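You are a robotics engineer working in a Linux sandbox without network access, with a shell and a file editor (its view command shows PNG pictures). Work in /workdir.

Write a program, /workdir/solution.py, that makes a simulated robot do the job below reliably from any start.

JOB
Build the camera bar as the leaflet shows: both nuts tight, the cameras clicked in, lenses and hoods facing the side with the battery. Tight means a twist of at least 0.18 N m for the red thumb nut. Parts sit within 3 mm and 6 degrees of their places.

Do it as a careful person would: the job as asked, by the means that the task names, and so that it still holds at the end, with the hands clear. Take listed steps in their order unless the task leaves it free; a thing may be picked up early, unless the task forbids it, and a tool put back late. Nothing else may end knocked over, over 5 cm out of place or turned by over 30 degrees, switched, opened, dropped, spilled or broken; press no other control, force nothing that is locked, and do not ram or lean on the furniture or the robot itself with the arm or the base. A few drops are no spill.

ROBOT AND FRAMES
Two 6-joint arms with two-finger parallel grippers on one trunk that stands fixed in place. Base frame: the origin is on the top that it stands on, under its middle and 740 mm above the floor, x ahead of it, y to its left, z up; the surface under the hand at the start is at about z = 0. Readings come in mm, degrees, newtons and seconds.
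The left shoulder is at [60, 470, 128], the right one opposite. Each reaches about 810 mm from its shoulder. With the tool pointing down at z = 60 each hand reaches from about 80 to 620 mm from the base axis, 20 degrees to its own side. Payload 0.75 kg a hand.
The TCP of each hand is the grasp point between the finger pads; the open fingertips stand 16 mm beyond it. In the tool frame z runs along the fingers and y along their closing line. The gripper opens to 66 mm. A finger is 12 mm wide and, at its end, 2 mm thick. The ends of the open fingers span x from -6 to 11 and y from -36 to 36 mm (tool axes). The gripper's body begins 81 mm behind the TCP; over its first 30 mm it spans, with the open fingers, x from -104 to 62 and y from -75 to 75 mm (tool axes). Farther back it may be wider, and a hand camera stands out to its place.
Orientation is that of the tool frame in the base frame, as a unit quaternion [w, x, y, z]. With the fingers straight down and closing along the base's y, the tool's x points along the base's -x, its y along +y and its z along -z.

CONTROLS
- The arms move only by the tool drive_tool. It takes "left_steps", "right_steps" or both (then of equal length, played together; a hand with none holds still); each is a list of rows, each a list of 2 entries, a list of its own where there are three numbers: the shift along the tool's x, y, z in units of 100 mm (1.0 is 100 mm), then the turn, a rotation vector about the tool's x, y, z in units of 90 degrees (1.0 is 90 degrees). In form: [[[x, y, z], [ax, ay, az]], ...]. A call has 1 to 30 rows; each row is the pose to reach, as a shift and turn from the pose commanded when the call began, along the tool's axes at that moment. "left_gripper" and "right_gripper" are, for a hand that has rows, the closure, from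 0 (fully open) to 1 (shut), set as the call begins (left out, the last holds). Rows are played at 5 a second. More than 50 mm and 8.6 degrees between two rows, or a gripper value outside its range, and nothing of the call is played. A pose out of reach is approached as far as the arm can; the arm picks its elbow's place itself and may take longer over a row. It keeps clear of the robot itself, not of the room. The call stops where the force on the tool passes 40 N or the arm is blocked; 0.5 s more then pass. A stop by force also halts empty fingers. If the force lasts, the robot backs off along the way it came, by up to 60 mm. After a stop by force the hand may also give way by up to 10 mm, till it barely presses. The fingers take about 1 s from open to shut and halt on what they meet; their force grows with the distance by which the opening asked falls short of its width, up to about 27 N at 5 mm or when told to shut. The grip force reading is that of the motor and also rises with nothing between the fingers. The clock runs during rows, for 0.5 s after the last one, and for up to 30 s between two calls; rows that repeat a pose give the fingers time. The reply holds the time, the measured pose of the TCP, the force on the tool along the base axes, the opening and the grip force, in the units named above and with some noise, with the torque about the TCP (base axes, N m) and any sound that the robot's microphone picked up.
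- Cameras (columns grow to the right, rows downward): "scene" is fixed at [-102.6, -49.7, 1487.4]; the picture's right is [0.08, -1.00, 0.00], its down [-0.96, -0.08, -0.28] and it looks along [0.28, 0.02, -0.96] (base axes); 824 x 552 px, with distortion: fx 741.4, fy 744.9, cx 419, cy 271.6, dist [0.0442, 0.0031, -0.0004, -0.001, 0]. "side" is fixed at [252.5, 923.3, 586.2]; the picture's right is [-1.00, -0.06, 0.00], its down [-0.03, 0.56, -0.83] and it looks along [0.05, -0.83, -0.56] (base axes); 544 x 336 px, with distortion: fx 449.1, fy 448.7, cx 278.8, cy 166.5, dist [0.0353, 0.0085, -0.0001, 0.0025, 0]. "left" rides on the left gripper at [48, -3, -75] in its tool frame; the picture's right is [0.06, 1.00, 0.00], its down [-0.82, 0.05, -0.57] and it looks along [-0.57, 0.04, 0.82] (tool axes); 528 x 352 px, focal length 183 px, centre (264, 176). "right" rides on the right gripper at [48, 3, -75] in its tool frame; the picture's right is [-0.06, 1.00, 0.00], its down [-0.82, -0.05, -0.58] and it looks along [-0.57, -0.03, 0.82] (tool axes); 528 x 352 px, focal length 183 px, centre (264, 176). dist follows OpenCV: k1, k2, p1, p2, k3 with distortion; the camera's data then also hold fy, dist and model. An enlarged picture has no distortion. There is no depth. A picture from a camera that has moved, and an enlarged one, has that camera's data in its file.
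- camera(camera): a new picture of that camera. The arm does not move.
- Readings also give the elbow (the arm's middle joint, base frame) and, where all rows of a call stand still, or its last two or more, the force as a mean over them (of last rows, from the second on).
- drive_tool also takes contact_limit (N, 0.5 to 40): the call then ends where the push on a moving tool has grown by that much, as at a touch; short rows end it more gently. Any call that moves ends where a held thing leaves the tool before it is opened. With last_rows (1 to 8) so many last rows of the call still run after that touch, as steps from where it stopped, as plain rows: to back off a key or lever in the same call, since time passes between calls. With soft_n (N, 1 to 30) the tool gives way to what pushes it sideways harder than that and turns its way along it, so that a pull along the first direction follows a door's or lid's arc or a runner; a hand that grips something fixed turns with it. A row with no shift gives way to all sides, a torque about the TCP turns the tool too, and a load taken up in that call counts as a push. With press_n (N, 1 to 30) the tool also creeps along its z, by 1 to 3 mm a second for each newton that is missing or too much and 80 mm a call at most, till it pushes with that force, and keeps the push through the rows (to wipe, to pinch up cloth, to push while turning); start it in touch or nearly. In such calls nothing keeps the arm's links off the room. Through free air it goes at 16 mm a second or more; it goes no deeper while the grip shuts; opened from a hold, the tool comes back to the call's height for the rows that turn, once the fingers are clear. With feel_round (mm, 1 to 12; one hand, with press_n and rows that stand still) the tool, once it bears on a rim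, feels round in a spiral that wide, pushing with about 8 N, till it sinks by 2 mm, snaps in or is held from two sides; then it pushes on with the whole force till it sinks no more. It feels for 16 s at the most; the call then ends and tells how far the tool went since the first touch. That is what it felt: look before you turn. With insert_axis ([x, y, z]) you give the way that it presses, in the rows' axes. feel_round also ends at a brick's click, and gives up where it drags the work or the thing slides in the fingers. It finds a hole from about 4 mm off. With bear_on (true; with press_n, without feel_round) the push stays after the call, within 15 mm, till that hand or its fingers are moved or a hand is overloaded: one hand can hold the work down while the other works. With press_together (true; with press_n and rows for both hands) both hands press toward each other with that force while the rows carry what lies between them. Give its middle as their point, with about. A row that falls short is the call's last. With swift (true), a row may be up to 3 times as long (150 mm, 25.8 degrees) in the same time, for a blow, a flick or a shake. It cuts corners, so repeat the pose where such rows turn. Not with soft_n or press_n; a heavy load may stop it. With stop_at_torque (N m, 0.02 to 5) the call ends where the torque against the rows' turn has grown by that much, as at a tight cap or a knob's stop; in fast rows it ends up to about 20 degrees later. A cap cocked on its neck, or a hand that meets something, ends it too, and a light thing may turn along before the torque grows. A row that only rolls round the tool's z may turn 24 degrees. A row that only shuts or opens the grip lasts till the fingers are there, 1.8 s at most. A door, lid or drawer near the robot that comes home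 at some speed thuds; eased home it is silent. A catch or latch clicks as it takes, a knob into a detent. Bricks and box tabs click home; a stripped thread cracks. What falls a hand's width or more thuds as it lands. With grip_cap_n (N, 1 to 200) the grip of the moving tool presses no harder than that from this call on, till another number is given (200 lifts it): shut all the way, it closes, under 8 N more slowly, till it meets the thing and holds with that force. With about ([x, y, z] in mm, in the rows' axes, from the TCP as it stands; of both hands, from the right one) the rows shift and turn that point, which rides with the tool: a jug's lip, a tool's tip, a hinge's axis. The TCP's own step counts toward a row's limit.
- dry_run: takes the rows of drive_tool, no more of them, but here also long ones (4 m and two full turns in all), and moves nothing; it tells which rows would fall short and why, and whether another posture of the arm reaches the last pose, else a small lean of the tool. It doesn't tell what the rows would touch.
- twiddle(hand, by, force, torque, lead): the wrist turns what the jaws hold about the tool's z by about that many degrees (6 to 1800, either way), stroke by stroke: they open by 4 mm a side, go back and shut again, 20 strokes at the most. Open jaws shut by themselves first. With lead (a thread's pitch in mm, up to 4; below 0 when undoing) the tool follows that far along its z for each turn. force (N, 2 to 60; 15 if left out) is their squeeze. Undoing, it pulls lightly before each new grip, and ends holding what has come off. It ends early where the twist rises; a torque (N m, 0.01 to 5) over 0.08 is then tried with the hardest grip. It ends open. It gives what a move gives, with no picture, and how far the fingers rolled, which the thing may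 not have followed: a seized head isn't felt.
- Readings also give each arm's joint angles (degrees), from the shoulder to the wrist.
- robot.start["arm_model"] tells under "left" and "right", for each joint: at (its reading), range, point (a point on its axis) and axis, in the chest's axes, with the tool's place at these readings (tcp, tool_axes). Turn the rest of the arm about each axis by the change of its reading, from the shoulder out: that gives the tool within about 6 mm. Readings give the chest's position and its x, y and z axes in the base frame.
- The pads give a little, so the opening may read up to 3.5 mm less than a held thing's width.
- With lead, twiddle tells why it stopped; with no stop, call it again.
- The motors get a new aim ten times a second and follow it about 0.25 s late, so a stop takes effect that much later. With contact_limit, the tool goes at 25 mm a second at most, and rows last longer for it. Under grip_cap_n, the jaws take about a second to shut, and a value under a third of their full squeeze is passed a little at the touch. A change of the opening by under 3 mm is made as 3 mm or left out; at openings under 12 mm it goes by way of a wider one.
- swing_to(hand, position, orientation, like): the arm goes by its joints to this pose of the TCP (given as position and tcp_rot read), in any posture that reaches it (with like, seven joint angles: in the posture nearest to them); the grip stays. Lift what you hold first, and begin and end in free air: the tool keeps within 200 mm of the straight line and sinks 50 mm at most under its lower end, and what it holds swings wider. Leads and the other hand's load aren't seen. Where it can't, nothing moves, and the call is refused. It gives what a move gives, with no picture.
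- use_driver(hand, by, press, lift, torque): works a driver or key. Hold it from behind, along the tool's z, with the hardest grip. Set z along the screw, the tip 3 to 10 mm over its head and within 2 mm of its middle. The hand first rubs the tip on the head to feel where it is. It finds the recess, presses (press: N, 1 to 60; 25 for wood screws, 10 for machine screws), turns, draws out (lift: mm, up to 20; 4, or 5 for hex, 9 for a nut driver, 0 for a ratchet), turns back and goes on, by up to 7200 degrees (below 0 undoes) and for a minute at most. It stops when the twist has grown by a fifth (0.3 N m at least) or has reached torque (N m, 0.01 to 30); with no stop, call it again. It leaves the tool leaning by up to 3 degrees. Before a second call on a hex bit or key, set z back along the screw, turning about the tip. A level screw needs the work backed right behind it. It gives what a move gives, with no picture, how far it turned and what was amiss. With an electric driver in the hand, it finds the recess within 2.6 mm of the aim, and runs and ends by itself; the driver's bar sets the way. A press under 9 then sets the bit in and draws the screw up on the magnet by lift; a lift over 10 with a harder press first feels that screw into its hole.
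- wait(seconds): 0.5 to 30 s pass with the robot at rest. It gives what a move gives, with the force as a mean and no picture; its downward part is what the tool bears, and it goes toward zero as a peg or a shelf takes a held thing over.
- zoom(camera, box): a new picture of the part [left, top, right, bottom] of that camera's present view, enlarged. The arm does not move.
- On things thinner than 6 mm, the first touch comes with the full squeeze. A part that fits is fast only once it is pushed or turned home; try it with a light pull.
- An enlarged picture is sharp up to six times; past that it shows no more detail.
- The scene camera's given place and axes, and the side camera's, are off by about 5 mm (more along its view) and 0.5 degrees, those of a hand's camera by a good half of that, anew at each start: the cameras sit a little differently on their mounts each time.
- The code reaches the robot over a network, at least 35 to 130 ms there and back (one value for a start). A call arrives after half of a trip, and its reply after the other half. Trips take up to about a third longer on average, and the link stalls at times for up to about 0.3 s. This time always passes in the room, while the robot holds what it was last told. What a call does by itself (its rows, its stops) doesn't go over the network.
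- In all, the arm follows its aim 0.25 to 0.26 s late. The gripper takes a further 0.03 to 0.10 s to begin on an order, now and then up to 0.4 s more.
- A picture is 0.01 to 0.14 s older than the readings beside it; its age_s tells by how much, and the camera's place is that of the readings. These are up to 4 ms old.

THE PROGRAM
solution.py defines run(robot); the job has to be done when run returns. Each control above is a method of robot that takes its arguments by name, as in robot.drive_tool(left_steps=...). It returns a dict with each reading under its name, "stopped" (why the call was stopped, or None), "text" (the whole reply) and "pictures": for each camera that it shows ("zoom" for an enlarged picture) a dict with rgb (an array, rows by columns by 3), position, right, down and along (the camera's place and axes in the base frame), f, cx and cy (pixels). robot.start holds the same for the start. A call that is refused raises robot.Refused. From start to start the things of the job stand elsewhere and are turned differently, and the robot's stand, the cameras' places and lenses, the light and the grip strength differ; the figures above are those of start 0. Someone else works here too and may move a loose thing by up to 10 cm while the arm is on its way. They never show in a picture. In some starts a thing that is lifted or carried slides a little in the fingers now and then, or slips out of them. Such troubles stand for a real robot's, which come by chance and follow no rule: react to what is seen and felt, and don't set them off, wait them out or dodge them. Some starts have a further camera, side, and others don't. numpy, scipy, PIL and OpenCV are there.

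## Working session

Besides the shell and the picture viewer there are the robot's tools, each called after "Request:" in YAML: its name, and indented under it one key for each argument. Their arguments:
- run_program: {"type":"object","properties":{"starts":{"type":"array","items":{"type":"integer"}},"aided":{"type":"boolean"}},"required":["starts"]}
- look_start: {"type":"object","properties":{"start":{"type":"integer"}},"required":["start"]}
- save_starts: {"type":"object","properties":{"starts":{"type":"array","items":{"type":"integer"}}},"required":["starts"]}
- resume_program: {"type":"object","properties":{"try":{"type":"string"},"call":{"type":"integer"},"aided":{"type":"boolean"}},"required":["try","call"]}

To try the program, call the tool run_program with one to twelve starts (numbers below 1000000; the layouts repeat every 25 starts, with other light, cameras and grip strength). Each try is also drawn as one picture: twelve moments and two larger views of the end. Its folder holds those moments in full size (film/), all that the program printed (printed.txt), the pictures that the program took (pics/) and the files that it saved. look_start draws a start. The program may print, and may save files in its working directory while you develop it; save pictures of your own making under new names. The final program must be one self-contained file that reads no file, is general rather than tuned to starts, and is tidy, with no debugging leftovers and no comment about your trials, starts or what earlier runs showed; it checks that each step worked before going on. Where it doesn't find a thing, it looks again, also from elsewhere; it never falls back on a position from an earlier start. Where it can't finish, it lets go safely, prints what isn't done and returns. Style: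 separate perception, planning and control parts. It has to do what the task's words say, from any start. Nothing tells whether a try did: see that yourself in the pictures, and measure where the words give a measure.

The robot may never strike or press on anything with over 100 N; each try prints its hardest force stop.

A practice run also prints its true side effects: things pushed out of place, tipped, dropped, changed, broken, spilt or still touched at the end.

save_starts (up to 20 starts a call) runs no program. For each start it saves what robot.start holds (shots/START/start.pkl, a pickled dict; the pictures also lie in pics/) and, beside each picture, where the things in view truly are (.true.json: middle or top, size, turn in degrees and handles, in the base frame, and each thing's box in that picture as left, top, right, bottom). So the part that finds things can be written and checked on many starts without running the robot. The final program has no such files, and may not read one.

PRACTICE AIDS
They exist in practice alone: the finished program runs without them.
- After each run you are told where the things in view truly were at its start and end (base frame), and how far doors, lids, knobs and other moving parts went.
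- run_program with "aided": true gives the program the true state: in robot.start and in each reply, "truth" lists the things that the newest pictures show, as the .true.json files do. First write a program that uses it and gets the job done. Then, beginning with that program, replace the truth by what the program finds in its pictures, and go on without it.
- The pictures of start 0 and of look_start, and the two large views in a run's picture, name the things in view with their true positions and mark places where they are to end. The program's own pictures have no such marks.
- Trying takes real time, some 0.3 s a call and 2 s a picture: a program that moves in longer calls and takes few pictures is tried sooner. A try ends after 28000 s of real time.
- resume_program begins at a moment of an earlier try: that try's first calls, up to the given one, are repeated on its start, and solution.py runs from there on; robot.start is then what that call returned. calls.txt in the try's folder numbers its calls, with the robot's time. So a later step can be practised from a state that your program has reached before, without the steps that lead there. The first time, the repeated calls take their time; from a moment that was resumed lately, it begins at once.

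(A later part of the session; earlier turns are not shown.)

```bash
cd /workdir && cat src/n_skills.py
```

```text
# ======================================================================================
# CONTROL: taking, carrying and fitting parts
# ======================================================================================

class Handler:
    """Brings a part into a hand in such a way that it can be built in.

    intent is the hand and pose last made for, and fumbles counts the mishaps since the last part was taken.
    """

    def __init__(self, world, mover, scout):
        self.world, self.mover, self.scout, self.arms = world, mover, scout, mover.arms
        self.intent, self.fumbles = None, 0

    def holder(self, thing):
        return next((arm for arm in self.arms.values() if arm.thing is thing), None)

    def plan(self, step, thing, near=None):
        """The next carry of a thing, with no more daring than it takes, or None."""
        arm, transfer = self.holder(thing), None
        for daring in range(2 if arm else 3):
            planner = GraspPlanner(self.world, thing, step, self.mover.parked_bodies(), arm and (arm.hand, arm.grasp), daring)
            transfer = min(filter(None, (transfer, planner.plan(near))), key=lambda plan: plan.cost, default=None)
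            if transfer and transfer.cost < 13:
                break
        log("  plan", thing.kind.name, thing.middle, describe(transfer))  # DEV
        if arm and not transfer:
            self.unload(arm)
            raise Mishap(f"the {thing.kind.name} could not be used as it was held")
        return transfer

    def clear_way(self, step):
        """Sets aside the parts of later steps that a hand still holds, or that would be hemmed in by then."""
        later = [thing for thing in self.world.loose(*PARTS) if thing.kind is not step.kind]
        for thing in sorted(later, key=lambda thing: not self.holder(thing)):
            vetted, thing.vetted, own = thing.vetted, True, self.world.last_step(thing.kind)
            if self.holder(thing) or not vetted and GraspPlanner(self.world, thing, own, self.mover.parked_bodies()).hemmed_in():
                self.set_aside(thing)

    def set_aside(self, thing):
        """Moves a part of a later step to a free spot, if that can be done; tells whether it has."""
        step = self.world.last_step(thing.kind)
        transfer = self.plan(step, thing)
        if transfer and transfer.start is not None:
            transfer = self.approach(step, thing, transfer)
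            if self.pick(self.arms[transfer.hand], thing, transfer):
                transfer = self.plan(step, thing)
        if transfer:
            self.set_down(self.arms[transfer.hand], transfer.end)
        return bool(transfer)

    def choose(self, step):
        """The part to be built in next, with its first carry: one that is held or badly seated, or else the easiest."""
        things, place = self.world.loose(step.kind), apply(self.world.place_of(step), step.kind.middle)
        things = ([thing for thing in things if self.holder(thing)]
                  or [thing for thing in things if np.linalg.norm(thing.middle - place) < 35] or things)
        plans = [(thing, self.plan(step, thing)) for thing in things]
        if not any(transfer for _, transfer in plans):
            plans = [(thing, self.plan(step, thing)) for thing in things if self.scout.visit(thing)]
        if any(transfer for _, transfer in plans):
            return min((plan for plan in plans if plan[1]), key=lambda plan: plan[1].cost)
        neighbours = [(np.linalg.norm(other.middle - point), other) for point in [place] + [thing.middle for thing in things]
                      for other in self.world.loose(*PARTS) if other.kind is not step.kind]
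        for distance, other in sorted(neighbours, key=lambda entry: entry[0]):
            if distance < 150 and self.set_aside(other):
                break
        raise Mishap(f"no {step.kind.name} can be taken as things lie")

    def fetch(self, step):
        """Tells the arm that holds a part for the step, and the pose at which it can let the part go."""
        thing, transfer = self.choose(step)
        for _ in range(8):
            slid = transfer.start is None
            if not slid:
                transfer = self.approach(step, thing, transfer)
                slid = self.pick(self.arms[transfer.hand], thing, transfer)
            arm, unsure = self.arms[transfer.hand], len(thing.options) > 1
            if unsure:
                self.scout.show(arm)
            if unsure or slid:
                transfer = self.plan(step, thing)
            if transfer.last:
                return arm, transfer.end
            self.set_down(arm, transfer.end)
            transfer = self.plan(step, thing)
            if transfer is None:
                break
        raise Mishap(f"the {thing.kind.name} cannot be turned as it is needed")

    def approach(self, step, thing, transfer):
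        """Takes the open hand over a thing and plans anew with what its camera shows, till the plan stands."""
        for _ in range(5):
            arm, tool = self.arms[transfer.hand], transfer.start @ transfer.grasp.pose
            self.intent = arm.hand, tool
            self.mover.park(self.mover.other(arm))
            router = self.mover.router(arm, transfer.grasp.opening)
            line = arm.kinematics.solve(np.array([tool @ shift(z=-back) for back in (42, 56, 70, 84)]))
            free = np.cumprod(np.r_[True, ((arm.kinematics.room(line) > 1) & (router.clearance(line) > 6))[1:]])
            if not self.mover.go(arm, line[free.sum() - 1], transfer.grasp.opening):
                raise Mishap(f"there is no way to the {thing.kind.name}")
            self.scout.inspect(arm, thing)
            transfer = self.plan(step, thing, self.intent)
            if transfer is None:
                break
            if transfer.hand == arm.hand and np.less(gap_between(tool, transfer.start @ transfer.grasp.pose), (12, 12)).all():
                return transfer
        raise Mishap(f"the {thing.kind.name} cannot be taken as it lies")

    def pick(self, arm, thing, transfer):
        """Takes and lifts a thing; tells whether it sits in the hand otherwise than planned."""
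        grasp, thing.pose = transfer.grasp, thing.kind.alike(thing.pose, transfer.start)
        skew = inverse(thing.pose) @ transfer.start
        self.move(arm, transfer.start @ grasp.pose @ shift(z=-42), pace=20, opening=grasp.opening)
        before = thing.pose
        self.scout.inspect(arm, thing)
        if gap_between(before, thing.pose)[1] > 45:
            raise Mishap(f"the {thing.kind.name} is not as it was")
        tool = thing.pose @ skew @ grasp.pose
        self.move(arm, tool @ shift(z=-30), tool @ shift(z=-1))
        arm.settle(tool, PINCH, 1.3, 1.0, 2)
        if gap_between(tool, arm.pose)[0] > 7:
            raise Mishap(f"the hand does not get to the {thing.kind.name}")
        width = arm.grip(0.0)
        log("  grip", width, grasp.width, twist_between(tool, arm.pose))  # DEV
        if not -4.5 < width - grasp.width < 2.5:
            raise Mishap(f"the fingers did not shut on the {thing.kind.name}")
        arm.thing, arm.grasp, self.fumbles = thing, Grasp(inverse(thing.pose @ skew) @ arm.pose, grasp.width), 0
        arm.grasp.pose[:3, 3] -= arm.grasp.pose[:3, 1] * (arm.grasp.pose[:3, 1] @ (arm.grasp.pose - grasp.pose)[:3, 3])
        self.move(arm, shift(z=Station.RISE) @ arm.pose, pace=9)
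        self.check_grip(arm)
        self.scout.check_held(arm)
        return not np.less(gap_between(grasp.pose, arm.grasp.pose), (3, 5)).all()

    @staticmethod
    def check_grip(arm):
        if not arm.holds:
            raise Mishap(f"the {arm.thing.kind.name} has slipped out of the hand")

    @staticmethod
    def move(arm, *targets, **options):
        stopped = arm.line(*targets, **options)
        if stopped:
            raise Mishap(f"the {arm.hand} hand was stopped ({stopped})")

    def carry(self, arm, pose, rise):
        """Takes the held thing to so many mm over a pose."""
        self.intent = arm.hand, pose @ arm.grasp.pose
        if not self.mover.go(arm, arm.kinematics.solve(shift(z=rise) @ pose @ arm.grasp.pose)):
            raise Mishap(f"there is no way for the {arm.thing.kind.name}")
        self.check_grip(arm)

    def set_down(self, arm, pose):
        thing = arm.thing
        self.carry(arm, pose, Station.RISE)
        pose = pose @ self.scout.check_held(arm)
        tool = pose @ arm.grasp.pose
        self.move(arm, shift(z=6) @ tool)
        self.move(arm, shift(z=-1.5) @ tool, pace=5)
        thing.level = apply(pose, thing.kind.middle)[2] - thing.kind.height(pose) / 2
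        self.let_go(arm)
        self.draw_back(arm, 42, 56, 70)
        self.scout.inspect(arm, thing)

    def unload(self, arm):
        """Puts down what a hand holds, however it sits there; it has to be found anew."""
        thing = arm.thing
        tool = unloading(self.mover.router(arm), thing.kind.boxes.at(inverse(arm.grasp.pose)), self.world.spots(40))
        if tool is None:
            raise Mishap(f"there is no room to put the {thing.kind.name} down")
        self.carry(arm, tool @ inverse(arm.grasp.pose), 40)
        arm.line(tool, pace=6, free=False, contact_limit=15)
        self.let_go(arm)
        self.world.lose(thing)
        self.draw_back(arm, 56)

    @staticmethod
    def let_go(arm):
        arm.thing.pose = arm.pose @ inverse(arm.grasp.pose)
        opening, arm.thing, arm.grasp = arm.grasp.opening, None, None
        arm.grip(opening)

    def draw_back(self, arm, *distances):
        """Takes the open hand back along its fingers, by the first of some distances at which it is clear."""
        targets = np.array([arm.pose @ shift(z=-distance) for distance in distances])
        joints = arm.kinematics.solve(targets)
        target = targets[np.where(arm.kinematics.room(joints) > 0, self.mover.router(arm).clearance(joints, 9.0), -99).argmax()]
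        for _ in range(3):
            arm.sync()
            self.move(arm, target)
            log("  drawn back", targets.tolist().index(target.tolist()), twist_between(target, arm.pose))  # DEV
            if gap_between(target, arm.pose)[0] < 9:
                return
            arm.synced = False
        raise Mishap(f"the {arm.hand} hand does not come back")

    def back_off(self, arm):
        """After a mishap, takes a hand clear of what it has met; it keeps what it still holds, and nothing else."""
        arm.synced = False
        if arm.thing:
            arm.grip(0.0)
            if arm.holds:
                arm.thing.pose = arm.pose @ inverse(arm.grasp.pose)
            else:
                self.world.lose(arm.thing)
                self.let_go(arm)
        elif arm.value("finger_force") > 5:
            arm.grip(arm.opening + 10)
        if arm.pose[2, 3] < 320:
            ways = [shift(z=36) @ arm.pose, arm.pose @ shift(z=-40)][::1 if arm.thing else -1]
            joints = arm.kinematics.solve(np.array(ways))
            router = self.mover.router(arm)
            good = (arm.kinematics.room(joints) > -2) & (router.clearance(joints) > min(router.clearance(arm.joints), 3.0) - 1)
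            if good.any():
                arm.sync()
                arm.line(ways[good.argmax()], pace=9)

    def recover(self):
        """Takes the hands clear after a mishap; a part is put down after its second one, to be taken anew."""
        if self.intent:
            self.world.shunned.append(self.intent)
        self.fumbles += 1
        for arm in self.arms.values():
            self.back_off(arm)
        for arm in self.arms.values():
            if arm.thing and self.fumbles % 2 == 0:
                self.unload(arm)


class Fitter:
    """Puts a held part in its place, and makes it fast there."""

    PITCH, TIGHT, TIGHT_ENOUGH = 1.0, 0.34, 0.27

    def __init__(self, world, scout, handler):
        self.world, self.scout, self.handler, self.mover = world, scout, handler, handler.mover

    def fit(self, arm, step, end):
        thing, clicks = arm.thing, arm.link.clicks
        self.handler.carry(arm, self.world.gate_of(step) @ end, step.depth + 10)
        checkpoint("over " + step.kind.name, (arm, step))  # DEV
        if step.gate:
            self.pass_gate(arm, step)
        self.insert(arm, step)
        if step.kind is CAMERA and arm.link.clicks == clicks:
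            arm.press(16, 24, 30, 30)
        clicked = step.kind is CAMERA and arm.link.clicks > clicks
        held, grasp = arm.pose, arm.grasp
        self.handler.let_go(arm)
        if clicked:
            thing.pose, step.thing, step.fast = self.world.place_of(step), thing, True
        self.lay_flat(arm, step.kind, held)
        if step.gate:
            self.handler.draw_back(arm, Station.CLEAR)
            self.handler.move(arm, self.world.gate_of(step) @ arm.pose, pace=6)
        else:
            self.handler.draw_back(arm, Station.CLEAR, 48, 62)
        if not clicked and not self.check_seat(arm, step, thing):
            self.take_back(arm, step, thing, grasp)
            raise Mishap(f"the {step.kind.name} does not sit right")

    def pass_gate(self, arm, step):
        """Lines the hand up in front of the place, and takes it in slowly."""
        for _ in range(2):
            tool = shift(z=step.depth + 8) @ self.scout.take_aim(arm, step)
            arm.settle(self.world.gate_of(step) @ tool, -80 * Z)
        log("  gate", self.mover.router(arm).clearance(arm.kinematics.solve(np.array([tool, shift(z=-20) @ tool]))))  # DEV
        self.handler.move(arm, tool, pace=6)

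    def lay_flat(self, arm, kind, held):
        """Nudges a part that was tipped forward in the hand at the pose held, so that it sinks into its pocket."""
        along, back = self.world.foot.pose[:3, :2].T
        if kind is RECORDER:
            self.handler.move(arm, shift(*-7 * back) @ held, held, pace=4, free=False)
        if kind is BATTERY:
            swung = nudged(held @ shift(z=-85), np.r_[0, 0, 0, 7.5 * along]) @ shift(z=85)
            self.handler.move(arm, swung, pace=4, free=False)
            arm.grip(58.0)

    def check_seat(self, arm, step, thing):
        """Takes a part that has been let go for built in, if it sits as it should; tells whether it does."""
        off = self.scout.find_at_place(arm, step, thing)
        aside, above = 2.2 if step.kind is HOOD else 3.5, 8.0 if step.kind is NUT else 4.5
        if np.hypot(*off[:2]) > aside or off[2] > step.proud + above or (np.abs(off[3:]) > 5.5).any():
            return False
        play = np.clip(off * (1, 1, 0, 0, 0, 1), -1.5, 1.5)
        thing.pose = thing.kind.alike(self.world.place_of(step), thing.pose) @ nudged(shift(z=step.proud), play)
        step.thing, step.fast = thing, not step.proud
        return True

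    def take_back(self, arm, step, thing, grasp):
        """Grips a part as before if it hangs on its pocket's wall, where the bar leaves room for no other grasp."""
        entry = thing.kind.alike(self.world.place_of(step) @ step.entry, thing.pose)
        if step.kind in (RECORDER, BATTERY) and np.less(gap_between(entry, thing.pose), (12, 14)).all():
            tool = shift(*thing.middle - apply(entry, thing.kind.middle)) @ entry @ grasp.pose
            self.handler.move(arm, tool @ shift(z=-Station.CLEAR), tool, pace=6)
            arm.thing, arm.grasp = thing, grasp
            arm.grip(0.0)

    def make_fast(self, step):
        if step.kind is NUT:
            self.tighten(step)
        else:
            self.click_in(step)
        step.thing.pose, step.fast = shift(z=-step.proud) @ step.thing.pose, True

    def lookout(self, arm, step, tool):
        """Where the hand stands to take aim: over the place, but with a nut so far back that the stud shows, if it can."""
        over = shift(z=step.depth + 10) @ tool
        back = shift(*-19 * unit(tool[:3, 0] * (1, 1, 0))) @ over
        joints = arm.kinematics.solve(back)
        free = step.kind is NUT and arm.kinematics.room(joints) > 1 and self.mover.router(arm).clearance(joints) > 2
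        return back if free else over

    def line_up(self, arm, step):
        """Holds the part in line with its place; tells the tool's pose that seats it."""
        for _ in range(4):
            tool = self.scout.take_aim(arm, step)
            lookout, point = self.lookout(arm, step, tool), apply(inverse(arm.grasp.pose), (0, 0, 0))
            miss = np.hypot(*(apply(lookout, point) - apply(arm.pose, point))[:2])
            turned = gap_between(tool, arm.pose)[1]
            log("  line up", miss, turned)  # DEV
            if miss < 2.5 and turned < 2:
                break
            self.handler.move(arm, lookout)
        return tool

    def enter(self, arm, step):
        """Lowers the part till it goes in; where it lands on a rim instead, it is lifted and tried a little aside.

        As that may shift what it lands on, it is aimed anew every few tries. Tells the tool's pose that seats it.
        """
        hole = HoleSearch()
        for _ in range(7):
            tool = self.line_up(arm, step)
            point = apply(inverse(arm.grasp.pose), (0, 0, 0))
            for _ in range(3):
                aim, landings = shift(*hole.aim) @ tool, []
                self.handler.move(arm, shift(z=step.depth + 5) @ aim, pace=7)
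                arm.settle(shift(z=step.depth + 4.5) @ aim, point)
                for deep in (4, 7):
                    self.handler.move(arm, shift(z=step.depth - deep) @ aim, pace=4, free=False)
                    landed = apply(arm.pose, point) - apply(tool, point)
                    log("  landed", hole.aim, landed - step.depth * Z, arm.force)  # DEV
                    if landed[2] < step.depth - 3:
                        return shift(*landed[:2]) @ tool
                    landings.append(landed[:2])
                hole.rule_out(landings)
            hole.fade()
            self.handler.move(arm, shift(z=step.depth + 10) @ tool, pace=7)
        raise Mishap(f"the {step.kind.name} does not go in")

    def insert(self, arm, step):
        """Lowers the part into its place, square with the foot; a cradle or hood that binds drops once it is let go."""
        seat = self.enter(arm, step) @ inverse(arm.grasp.pose)
        if step.snug:
            seat = self.world.place_of(step) @ shift(y=-step.snug) @ step.entry
            height = min(step.depth - 4, (arm.pose @ inverse(arm.grasp.pose) - seat)[2, 3] - 1)
            self.handler.move(arm, shift(z=height) @ seat @ arm.grasp.pose, pace=4, free=False)
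        if step.kind in (CRADLE, CAMERA, HOOD):
            seat = frame(step.kind.alike(self.world.foot.pose @ step.place, seat)[:3, :3], seat[:3, 3])
        self.handler.move(arm, shift(z={NUT: 4, BATTERY: 0}.get(step.kind, -4)) @ seat @ arm.grasp.pose, pace=5, free=False)
        if step.kind is not NUT and self.way_left(arm, step) > 4.5:
            arm.press(12)
            if self.way_left(arm, step) > (0.8 * step.depth if step.kind in (CRADLE, HOOD) else 4.5):
                raise Mishap(f"the {step.kind.name} does not go down")

    def way_left(self, arm, step):
        """How far the held part is seen to be above where it is to be let go."""
        miss = twist_between(self.scout.take_aim(arm, step) @ inverse(arm.grasp.pose), arm.thing.pose)
        log("  down", miss, arm.force)  # DEV
        return miss[2] - step.proud

    def click_in(self, step):
        """Presses a camera home with the tips of the shut fingers."""
        camera = step.thing
        holds = [shift(z=CAMERA.size[2]) @ turn(2, yaw) @ turn(1, 180 + lean) @ shift(z=-16)
                 for lean in (0, 10, 20, 30, 38, 45, 52) for yaw in range(0, 360, 30)]
        tools = camera.pose @ np.array(holds)
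        for arm in self.mover.nearest_first(camera.middle):
            router = Router(arm.kinematics, gripper_boxes(0.0), self.world.obstacles(camera))
            joints = arm.kinematics.solve(np.array([shift(z=40) @ tools, shift(z=-5) @ tools]))
            good = np.flatnonzero(((arm.kinematics.room(joints) > 4) & (router.clearance(joints) > 4)).all(axis=0))
            if len(good) and self.mover.go(arm, joints[0, good[0]], 40.0):
                self.scout.find_build(self.scout.site_views(arm, step))
                clicks, tool = arm.link.clicks, camera.pose @ holds[good[0]]
                self.handler.move(arm, shift(z=15) @ tool, opening=0.0)
                self.handler.move(arm, tool, pace=5, free=False)
                arm.press(16, 24, 30, 30)
                self.handler.draw_back(arm, 30)
                if arm.link.clicks > clicks:
                    return
        raise Mishap("the camera does not click in")

    def plan_stroke(self, step, opening):
        """The arm that is to turn a nut, and the joint angles along its stroke."""
        place, plans = shift(*step.thing.pose[:2, 3], self.world.place_of(step)[2, 3]), []
        for arm in self.mover.nearest_first(place[:3, 3]):
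            obstacles = Boxes.join(self.world.obstacles(step.thing), self.mover.parked_bodies()[arm.hand])
            plans.append((arm, nut_stroke(Router(arm.kinematics, gripper_boxes(opening), obstacles), place)))
        return max(plans, key=lambda plan: min(len(plan[1]), 24))

    def tighten(self, step):
        """Runs a nut down its stud, stroke by stroke, and pulls it tight; a leaning hand runs it with a lighter grip.

        A twist that comes long before the nut can be down is only taken for a bind, unless it comes again and again.
        """
        opening = 36.0
        arm, stroke = self.plan_stroke(step, opening)
        log("  stroke", arm.hand, len(stroke), stroke[0] if len(stroke) else None)  # DEV
        if len(stroke) < 4 or not self.mover.go(
                arm, arm.kinematics.solve(arm.kinematics.forward(stroke[0]) @ shift(z=-30)), opening):
            raise Mishap("there is no way to the nut")
        before = self.world.place_of(step)
        self.scout.find_build(self.scout.site_views(arm, step))
        tools = shift(*(self.world.place_of(step) - before)[:3, 3]) @ arm.kinematics.forward(stroke)
        stroke, force = arm.kinematics.solve(tools), 200.0 if tilt_between(tools[0, :3, 2], -Z) < 5 else 13.0
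        square = int(np.abs(stroke[:-3, 5] + 10).argmin())
        self.handler.move(arm, tools[0], pace=7)
        for _ in range(500 // len(stroke)):
            self.grip_nut(arm, stroke[0], force)
            snug = arm.follow([stroke[1:] - stroke[0] + arm.joints], 48.0, free=False, stop_at_torque=0.12)
            log("  turned", arm.value("width"), twist_between(tools[0] @ shift(*PINCH), arm.pose @ shift(*PINCH)), snug)  # DEV
            step.turns += (arm.joints[5] - stroke[0, 5]) / 360 + 0.3 * bool(snug)
            self.wind_back(arm, stroke[square if snug else 0, 5], opening)
            if snug:
                self.grip_nut(arm, stroke[square])
                if self.pull_tight(arm) and step.turns > 0.8 * step.proud / self.PITCH:
                    arm.grip(opening)
                    self.handler.move(arm, arm.pose @ shift(z=-30))
                    return
                self.wind_back(arm, stroke[0, 5], opening)
        raise Mishap("the nut does not get tight")

    @staticmethod
    def grip_nut(arm, joints, force=200.0):
        arm.settle(arm.kinematics.forward(joints), PINCH, 1.0, 1.8, 3)
        arm.rest()
        if abs(arm.grip(0.0, force) - 24.5) > 4:
            raise Mishap("the fingers did not shut on the nut")

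    @staticmethod
    def wind_back(arm, roll, opening):
        """Opens the fingers and rolls them back to an angle of the last joint."""
        arm.grip(opening)
        arm.sync()
        if arm.follow([np.r_[arm.joints[:5], roll]], 60.0):
            raise Mishap("the hand met something beside the nut")

    def pull_tight(self, arm):
        """Rolls the hand on in small steps, till the twist is ample or the fingers slip; tells whether it was enough."""
        twists = [0.0]
        while len(twists) < 17 and np.mean(twists[-2:]) < self.TIGHT:
            arm.play([arm.aim @ turn(2, 3)] * 3)
            twists.append(-arm.pose[:3, 2] @ arm.value("ft_torque"))
        log("  twists", np.array(twists))  # DEV
        return np.mean(twists[-2:]) > self.TIGHT or np.convolve(twists, np.ones(3) / 3).max() > self.TIGHT_ENOUGH
```

```bash
cd /workdir && cat src/a_geometry.py
```

```text
"""Builds the camera bar with two arms.

Lengths are in mm, angles in degrees unless a name says otherwise, poses are 4 x 4 matrices.
The file has five parts: geometry, perception, planning, control and the job itself.
"""
import contextlib
import copy
import itertools

import cv2
import numpy as np
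from scipy.sparse.csgraph import dijkstra
from scipy.spatial import ConvexHull
from scipy.spatial.transform import Rotation

HANDS = ("left", "right")
X, Y, Z = np.eye(3)


class Failure(Exception):
    """A step that cannot be done."""


class Mishap(Exception):
    """Something that did not go as planned, and that a fresh look and another try may mend."""


# ======================================================================================
# GEOMETRY: poses
# ======================================================================================

def unit(v):
    v = np.asarray(v, float)
    return v / np.maximum(np.linalg.norm(v, axis=-1, keepdims=True), 1e-12)


def shift(x=0.0, y=0.0, z=0.0):
    pose = np.eye(4)
    pose[:3, 3] = x, y, z
    return pose


def turn(axis, degrees):
    """A turn about the x (0), y (1) or z (2) axis."""
    c, s = np.cos(np.radians(degrees)), np.sin(np.radians(degrees))
    i, j = (axis + 1) % 3, (axis + 2) % 3
    pose = np.eye(4)
    pose[i, i], pose[i, j], pose[j, i], pose[j, j] = c, -s, s, c
    return pose


def frame(rotation, position):
    pose = np.zeros(np.shape(rotation)[:-2] + (4, 4))
    pose[..., :3, :3], pose[..., :3, 3], pose[..., 3, 3] = rotation, position, 1.0
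    return pose


def inverse(pose):
    back = np.swapaxes(pose[..., :3, :3], -1, -2)
    return frame(back, -(back @ pose[..., :3, 3:])[..., 0])


def apply(pose, points):
    return np.asarray(points, float) @ pose[:3, :3].T + pose[:3, 3]


def rotation_vector(matrix):
    return np.degrees(Rotation.from_matrix(matrix[:3, :3]).as_rotvec())


def nudged(pose, twist):
    """The pose shifted by twist[:3] and turned about its origin by twist[3:], in its parent's axes."""
    spin = cv2.Rodrigues(np.radians(np.asarray(twist[3:], float)))[0]
    return frame(spin @ pose[:3, :3], pose[:3, 3] + twist[:3])


def twist_between(a, b):
    """The twist for which nudged(a, twist) is b."""
    return np.r_[b[:3, 3] - a[:3, 3], rotation_vector(b[:3, :3] @ a[:3, :3].T)]


def gap_between(a, b):
    """Distance and angle between two poses."""
    twist = twist_between(a, b)
    return np.linalg.norm(twist[:3]), np.linalg.norm(twist[3:])


def doubt_in(pose, spreads):
    """The covariance of a twist with these spreads along and about the pose's own axes."""
    axes = np.kron(np.eye(2), pose[:3, :3])
    return axes @ np.diag(np.square(spreads)) @ axes.T


def yaw_of(pose):
    return np.degrees(np.arctan2(pose[1, 0], pose[0, 0]))


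def tilt_between(a, b):
    """The angle between two directions."""
    return np.degrees(np.arccos(np.clip(unit(a) @ unit(b), -1.0, 1.0)))


# ======================================================================================
# GEOMETRY: shapes
# ======================================================================================

class Shape:
    """A rigid thing: convex solids, which hide and obstruct, and the edges that a picture shows.

    An edge runs from a to b between the faces with the outward normals n1 and n2. A rounded edge
    is given by the axis of its rounding and the radius; one without normals is a rod.
    """

    def __init__(self):
        self.solids, self.corners, self._edges, self._table = [], [], [], None

    def solid(self, points):
        points = np.asarray(points, float)
        planes = ConvexHull(points).equations
        self.solids.append(planes[np.unique(planes.round(4), axis=0, return_index=True)[1]])
        self.corners.append(points)
        return self

    def edge(self, a, b, n1, n2, radius=0.0, weight=1.0):
        self._edges.append(np.r_[a, b, n1, n2, radius, weight])
        return self

    def block(self, low, high):
        return self.solid(list(itertools.product(*zip(low, high))))

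    def outline(self, low, high, radius=0.0, corner=0.0, inward=False, top=1.0, sides=1.0, bottom=0.5):
        """The edges of a box, or of a box-shaped hole; corner is the radius of its upright edges."""
        low, high = np.array(low, float), np.array(high, float)
        sign = -1.0 if inward else 1.0
        corner = max(corner, radius)
        for axis in range(3):
            i, j = [k for k in range(3) if k != axis]
            for si, sj in itertools.product((-1, 1), repeat=2):
                weight = sides if axis == 2 else top if sj > 0 else bottom
                if not weight:
                    continue
                rounding = corner if axis == 2 else radius
                a, b = low.copy(), high.copy()
                a[axis] += radius if axis == 2 else corner
                b[axis] -= radius if axis == 2 else corner
                a[i] = b[i] = (high[i] if si > 0 else low[i]) - sign * si * rounding
                a[j] = b[j] = (high[j] if sj > 0 else low[j]) - (sign if axis == 2 else 1) * sj * rounding
                n2 = np.eye(3)[j] * (sign * sj if axis == 2 else 1 if inward else sj)
                self.edge(a, b, np.eye(3)[i] * sign * si, n2, rounding, weight)
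        return self

    def box(self, low, high, radius=0.0, corner=0.0, **weights):
        inset = 0.3 * np.array([max(corner, radius), max(corner, radius), radius])
        self.block(np.add(low, inset), np.subtract(high, inset))
        return self.outline(low, high, radius, corner, **weights)

    def fence(self, middle, inner, outer, z0, z1, radius=0.0, corner=0.0, bottom=0.5):
        """Four walls round an opening; inner and outer are their half sizes."""
        (x, y), (a, b), (c, d) = middle, inner, outer
        c0, d0 = c - 0.3 * corner, d - 0.3 * corner
        for s in (-1, 1):
            self.block((x + s * a, y - d0, z0), (x + s * c0, y + d0, z1))
            self.block((x - c0, y + s * b, z0), (x + c0, y + s * d0, z1))
        self.outline((x - c, y - d, z0), (x + c, y + d, z1), radius, corner, bottom=bottom)
        return self.outline((x - a, y - b, z0), (x + a, y + b, z1), inward=True, sides=0, bottom=0.5)

    def ring(self, middle, radius, normal=Z, inward=False, weight=1.0, count=12):
        normal = np.asarray(normal, float)
        u = unit(np.cross(normal, X if abs(normal[0]) < 0.9 else Y))
        v = np.cross(normal, u)
        half = radius * np.pi / count * 0.8
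        for angle in np.arange(count) * 2 * np.pi / count:
            out = np.cos(angle) * u + np.sin(angle) * v
            along, point = np.cross(normal, out) * half, middle + radius * out
            self.edge(point - along, point + along, -out if inward else out, normal, 0.0, weight)
        return self

    def rod(self, x, y, radius, z0, z1, weight=1.0):
        angles = np.arange(8) * np.pi / 4
        self.solid([(x + 0.97 * radius * np.cos(a), y + 0.97 * radius * np.sin(a), z)
                    for a in angles for z in (z0, z1)])
        return self.edge((x, y, z0), (x, y, z1), (0, 0, 0), (0, 0, 0), radius, weight)

    def add(self, other, pose):
        """Takes in another shape at a pose."""
        self.solids += [planes @ inverse(pose) for planes in other.solids]
        self.corners += [apply(pose, points) for points in other.corners]
        for row in other.edges:
            self.edge(*apply(pose, row[:6].reshape(2, 3)), *row[6:12].reshape(2, 3) @ pose[:3, :3].T, *row[12:])
        return self

    @property
    def edges(self):
        if self._table is None:
            self._table = np.array(self._edges).reshape(-1, 14)
        return self._table

    @property
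    def points(self):
        return np.vstack(self.corners)

    def hides(self, eye, points):
        """Which of the points cannot be seen from the eye; both are in the shape's frame."""
        hidden = np.zeros(len(points), bool)
        rays = points - eye
        for planes in self.solids:
            start = planes[:, :3] @ eye + planes[:, 3]
            slope = rays @ planes[:, :3].T
            slope[np.abs(slope) < 1e-9] = 1e-9
            reach = -start / slope
            enter = np.where(slope < 0, reach, 0.0).max(axis=1)
            leave = np.where(slope > 0, reach, 1.0).min(axis=1)
            hidden |= np.maximum(enter, 0.0) < np.minimum(leave, 1.0)
        return hidden


class Boxes:
    """Oriented boxes that stand for a body in tests for collisions; the poses may have leading axes."""

    def __init__(self, poses, halves):
        self.poses, self.halves = poses, halves

    @classmethod
    def between(cls, *spans, margin=0.0):
        """Boxes from (low corner, high corner) pairs, grown by the margin."""
        spans = np.array(spans, float)
        return cls(np.array([shift(*middle) for middle in spans.mean(axis=1)]),
                   np.abs(spans[:, 1] - spans[:, 0]) / 2 + margin)

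    @classmethod
    def join(cls, *groups):
        return cls(np.concatenate([g.poses for g in groups], axis=-3), np.concatenate([g.halves for g in groups]))

    def at(self, pose):
        return Boxes(pose[..., None, :, :] @ self.poses, self.halves)

    def __getitem__(self, which):
        return Boxes(self.poses[which], self.halves[which])

    def grown(self, margin):
        return Boxes(self.poses, self.halves + margin)

    def above(self, z):
        """Those of the boxes that reach higher than z."""
        return self[self.poses[:, 2, 3] + (np.abs(self.poses[:, 2, :3]) * self.halves).sum(axis=1) > z]

    def shape(self):
        shape, signs = Shape(), np.array(list(itertools.product((-1, 1), repeat=3)))
        for pose, half in zip(self.poses, self.halves):
            shape.solid(apply(pose, signs * half))
        return shape

    def clearance(self, fixed, enough=30.0):
        """For each placing of these boxes, a lower bound of their distance from the fixed ones, up to enough."""
        poses = self.poses.reshape((-1,) + self.poses.shape[-3:])
        result = np.full(len(poses), enough)
        reach = np.einsum("nkij,kj->nki", np.abs(poses[..., :3, :3]), self.halves) + enough
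        low, high = poses[..., :3, 3] - reach, poses[..., :3, 3] + reach
        for pose, half in zip(fixed.poses, fixed.halves):
            extent = np.abs(pose[:3, :3]) @ half
            n, k = np.nonzero(((low < pose[:3, 3] + extent) & (high > pose[:3, 3] - extent)).all(axis=-1))
            if len(n):
                np.minimum.at(result, n, self._apart(inverse(pose) @ poses[n, k], half, self.halves[k]))
        return result.reshape(self.poses.shape[:-3])

    @staticmethod
    def _apart(poses, a, b):
        """The widest gap along any separating axis between an unturned box a and boxes b at the poses."""
        r, t = poses[:, :3, :3], poses[:, :3, 3]
        size = np.abs(r)
        faces = np.maximum(np.abs(t) - a - np.einsum("nij,nj->ni", size, b),
                           np.abs(np.einsum("nij,ni->nj", r, t)) - b - a @ size)
        i, j = [1, 2, 0], [2, 0, 1]
        edges = (np.abs(t[:, j, None] * r[:, i] - t[:, i, None] * r[:, j])
                 - a[i, None] * size[:, j] - a[j, None] * size[:, i]
                 - b[:, None, i] * size[:, :, j] - b[:, None, j] * size[:, :, i])
        edges = np.where(size < 0.999, edges / np.sqrt(np.maximum(1 - r ** 2, 1e-6)), -np.inf)
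        return np.maximum(faces.max(axis=1), edges.max(axis=(1, 2)))


# ======================================================================================
# GEOMETRY: the arms
# ======================================================================================

class Kinematics:
    """One arm: waist, shoulder, elbow, forearm roll, wrist pitch and tool roll."""

    UPPER_ARM, FOREARM, HAND = np.array([59.55, 0.0, 300.0]), 300.0, 199.7
    LINK_TO_TOOL = np.array([[0.0, 0.0, 1.0], [0.0, 1.0, 0.0], [-1.0, 0.0, 0.0]])
    LOW = np.array([-150.0, -60.0, 22.0, -110.0, 8.0, -166.0])
    HIGH = np.array([150.0, 66.0, 160.0, 110.0, 119.0, 166.0])
    UPPER_BOXES = Boxes.between(((-35, -58, 70), (35, 58, 260)), ((-35, -58, 260), (90, 58, 335)))
    FORE_BOXES = Boxes.between(((-35, -58, -35), (110, 58, 35)), ((110, -42, -42), (335, 42, 42)))
    BASE_BOXES = Boxes.join(*(Boxes.between(((-104, -43, 0), (104, 43, 24)), ((-66, -28, 0), (66, 28, 165)))
                              .at(turn(2, angle)) for angle in (0, 45, 90, 135)))

    def __init__(self, hand, start):
        model = start["arm_model"][hand]
        self.hand = hand
        self.shoulder = shift(*np.array(start["chest position"]).round() + model["point"][1])
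        sense = np.sign(model["axis"][0][2])
        self.senses = np.array([sense, 1, 1, sense, 1, sense])

    def joints(self, reading):
        """The joint angles that agree best with the rounded readings of the joints and of the tool's pose."""
        rounded = np.array(reading[self.hand + "_joint angles"])[[0, 1, 3, 4, 5, 6]] * self.senses
        spin = Rotation.from_quat(np.roll(reading[self.hand + "_tcp_rot"], -1)).as_matrix()
        miss = twist_between(self.forward(rounded), frame(spin, reading[self.hand + "_position"]))
        jacobian, noise = self.jacobian(rounded), np.diag([0.09] * 3 + [0.04] * 3) / 0.03
        return rounded + jacobian.T @ np.linalg.solve(jacobian @ jacobian.T + noise ** 2, miss)

    def jacobian(self, q, point=(0, 0, 0)):
        """The twist at a point of the tool for a degree of each joint."""
        here, *moved = self.forward(q + 0.01 * np.eye(7, 6, -1)) @ shift(*point)
        return np.array([twist_between(here, pose) for pose in moved]).T / 0.01

    @staticmethod
    def _spin(axis, degrees):
        c, s = np.cos(np.radians(degrees)), np.sin(np.radians(degrees))
        i, j = (axis + 1) % 3, (axis + 2) % 3
        matrix = np.zeros(np.shape(degrees) + (3, 3))
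        matrix[..., axis, axis] = 1
        matrix[..., i, i], matrix[..., i, j], matrix[..., j, i], matrix[..., j, j] = c, -s, s, c
        return matrix

    def links(self, q):
        """The poses of the upper arm, the forearm and the tool, for any array of joint angles."""
        q = np.asarray(q, float)
        upper = self.shoulder[:3, :3] @ self._spin(2, q[..., 0]) @ self._spin(1, q[..., 1])
        fore = upper @ self._spin(1, q[..., 2] - 90)
        tool = fore @ self._spin(0, q[..., 3]) @ self._spin(1, q[..., 4]) @ self._spin(0, q[..., 5]) @ self.LINK_TO_TOOL
        elbow = self.shoulder[:3, 3] + upper @ self.UPPER_ARM
        tcp = elbow + fore[..., 0] * self.FOREARM + tool[..., 2] * self.HAND
        return frame(upper, self.shoulder[:3, 3]), frame(fore, elbow), frame(tool, tcp)

    def forward(self, q):
        return self.links(q)[2]

    def body(self, q, in_hand):
        """The boxes of the arm, with those that ride on the tool."""
        upper, fore, tool = self.links(q)
        return Boxes.join(self.UPPER_BOXES.at(upper), self.FORE_BOXES.at(fore), in_hand.at(tool))

    def base(self):
        return self.BASE_BOXES.at(shift(*self.shoulder[:2, 3]))

    def solve(self, tool):
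        """The joint angles for any array of tool poses; a pose beyond reach gives a stretched elbow."""
        tool = inverse(self.shoulder) @ tool
        wrist = tool[..., :3, 3] - tool[..., :3, 2] * self.HAND
        upper, fore = np.linalg.norm(self.UPPER_ARM), self.FOREARM
        crook = np.degrees(np.arctan2(self.UPPER_ARM[0], self.UPPER_ARM[2]))
        span = np.clip(np.linalg.norm(wrist, axis=-1), 20.0, upper + fore - 1e-6)
        rise = np.degrees(np.arctan2(wrist[..., 2], np.hypot(wrist[..., 0], wrist[..., 1])))
        waist = np.degrees(np.arctan2(wrist[..., 1], wrist[..., 0]))
        shoulder = 90 - rise - crook - np.degrees(np.arccos((upper ** 2 + span ** 2 - fore ** 2) / (2 * upper * span)))
        elbow = 180 + crook - np.degrees(np.arccos((upper ** 2 + fore ** 2 - span ** 2) / (2 * upper * fore)))
        forearm = self._spin(2, waist) @ self._spin(1, shoulder + elbow - 90)
        m = np.swapaxes(forearm, -1, -2) @ tool[..., :3, :3] @ self.LINK_TO_TOOL.T
        hand = np.degrees([np.arctan2(m[..., 1, 0], -m[..., 2, 0]), np.arccos(np.clip(m[..., 0, 0], -1, 1)),
                           np.arctan2(m[..., 0, 1], m[..., 0, 2])])
        return np.stack([waist, shoulder, elbow, *hand], axis=-1)

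    def room(self, q):
        """How many degrees are left to a joint's limit, or till the wrist is over the waist; not below zero in use."""
        upper, fore = np.radians(q[..., 1]), np.radians(q[..., 1] + q[..., 2])
        out = self.UPPER_ARM[0] * np.cos(upper) + self.UPPER_ARM[2] * np.sin(upper) + self.FOREARM * np.sin(fore)
        return np.minimum(np.minimum(q - self.LOW, self.HIGH - q).min(axis=-1), (out - 70) / 4)
```

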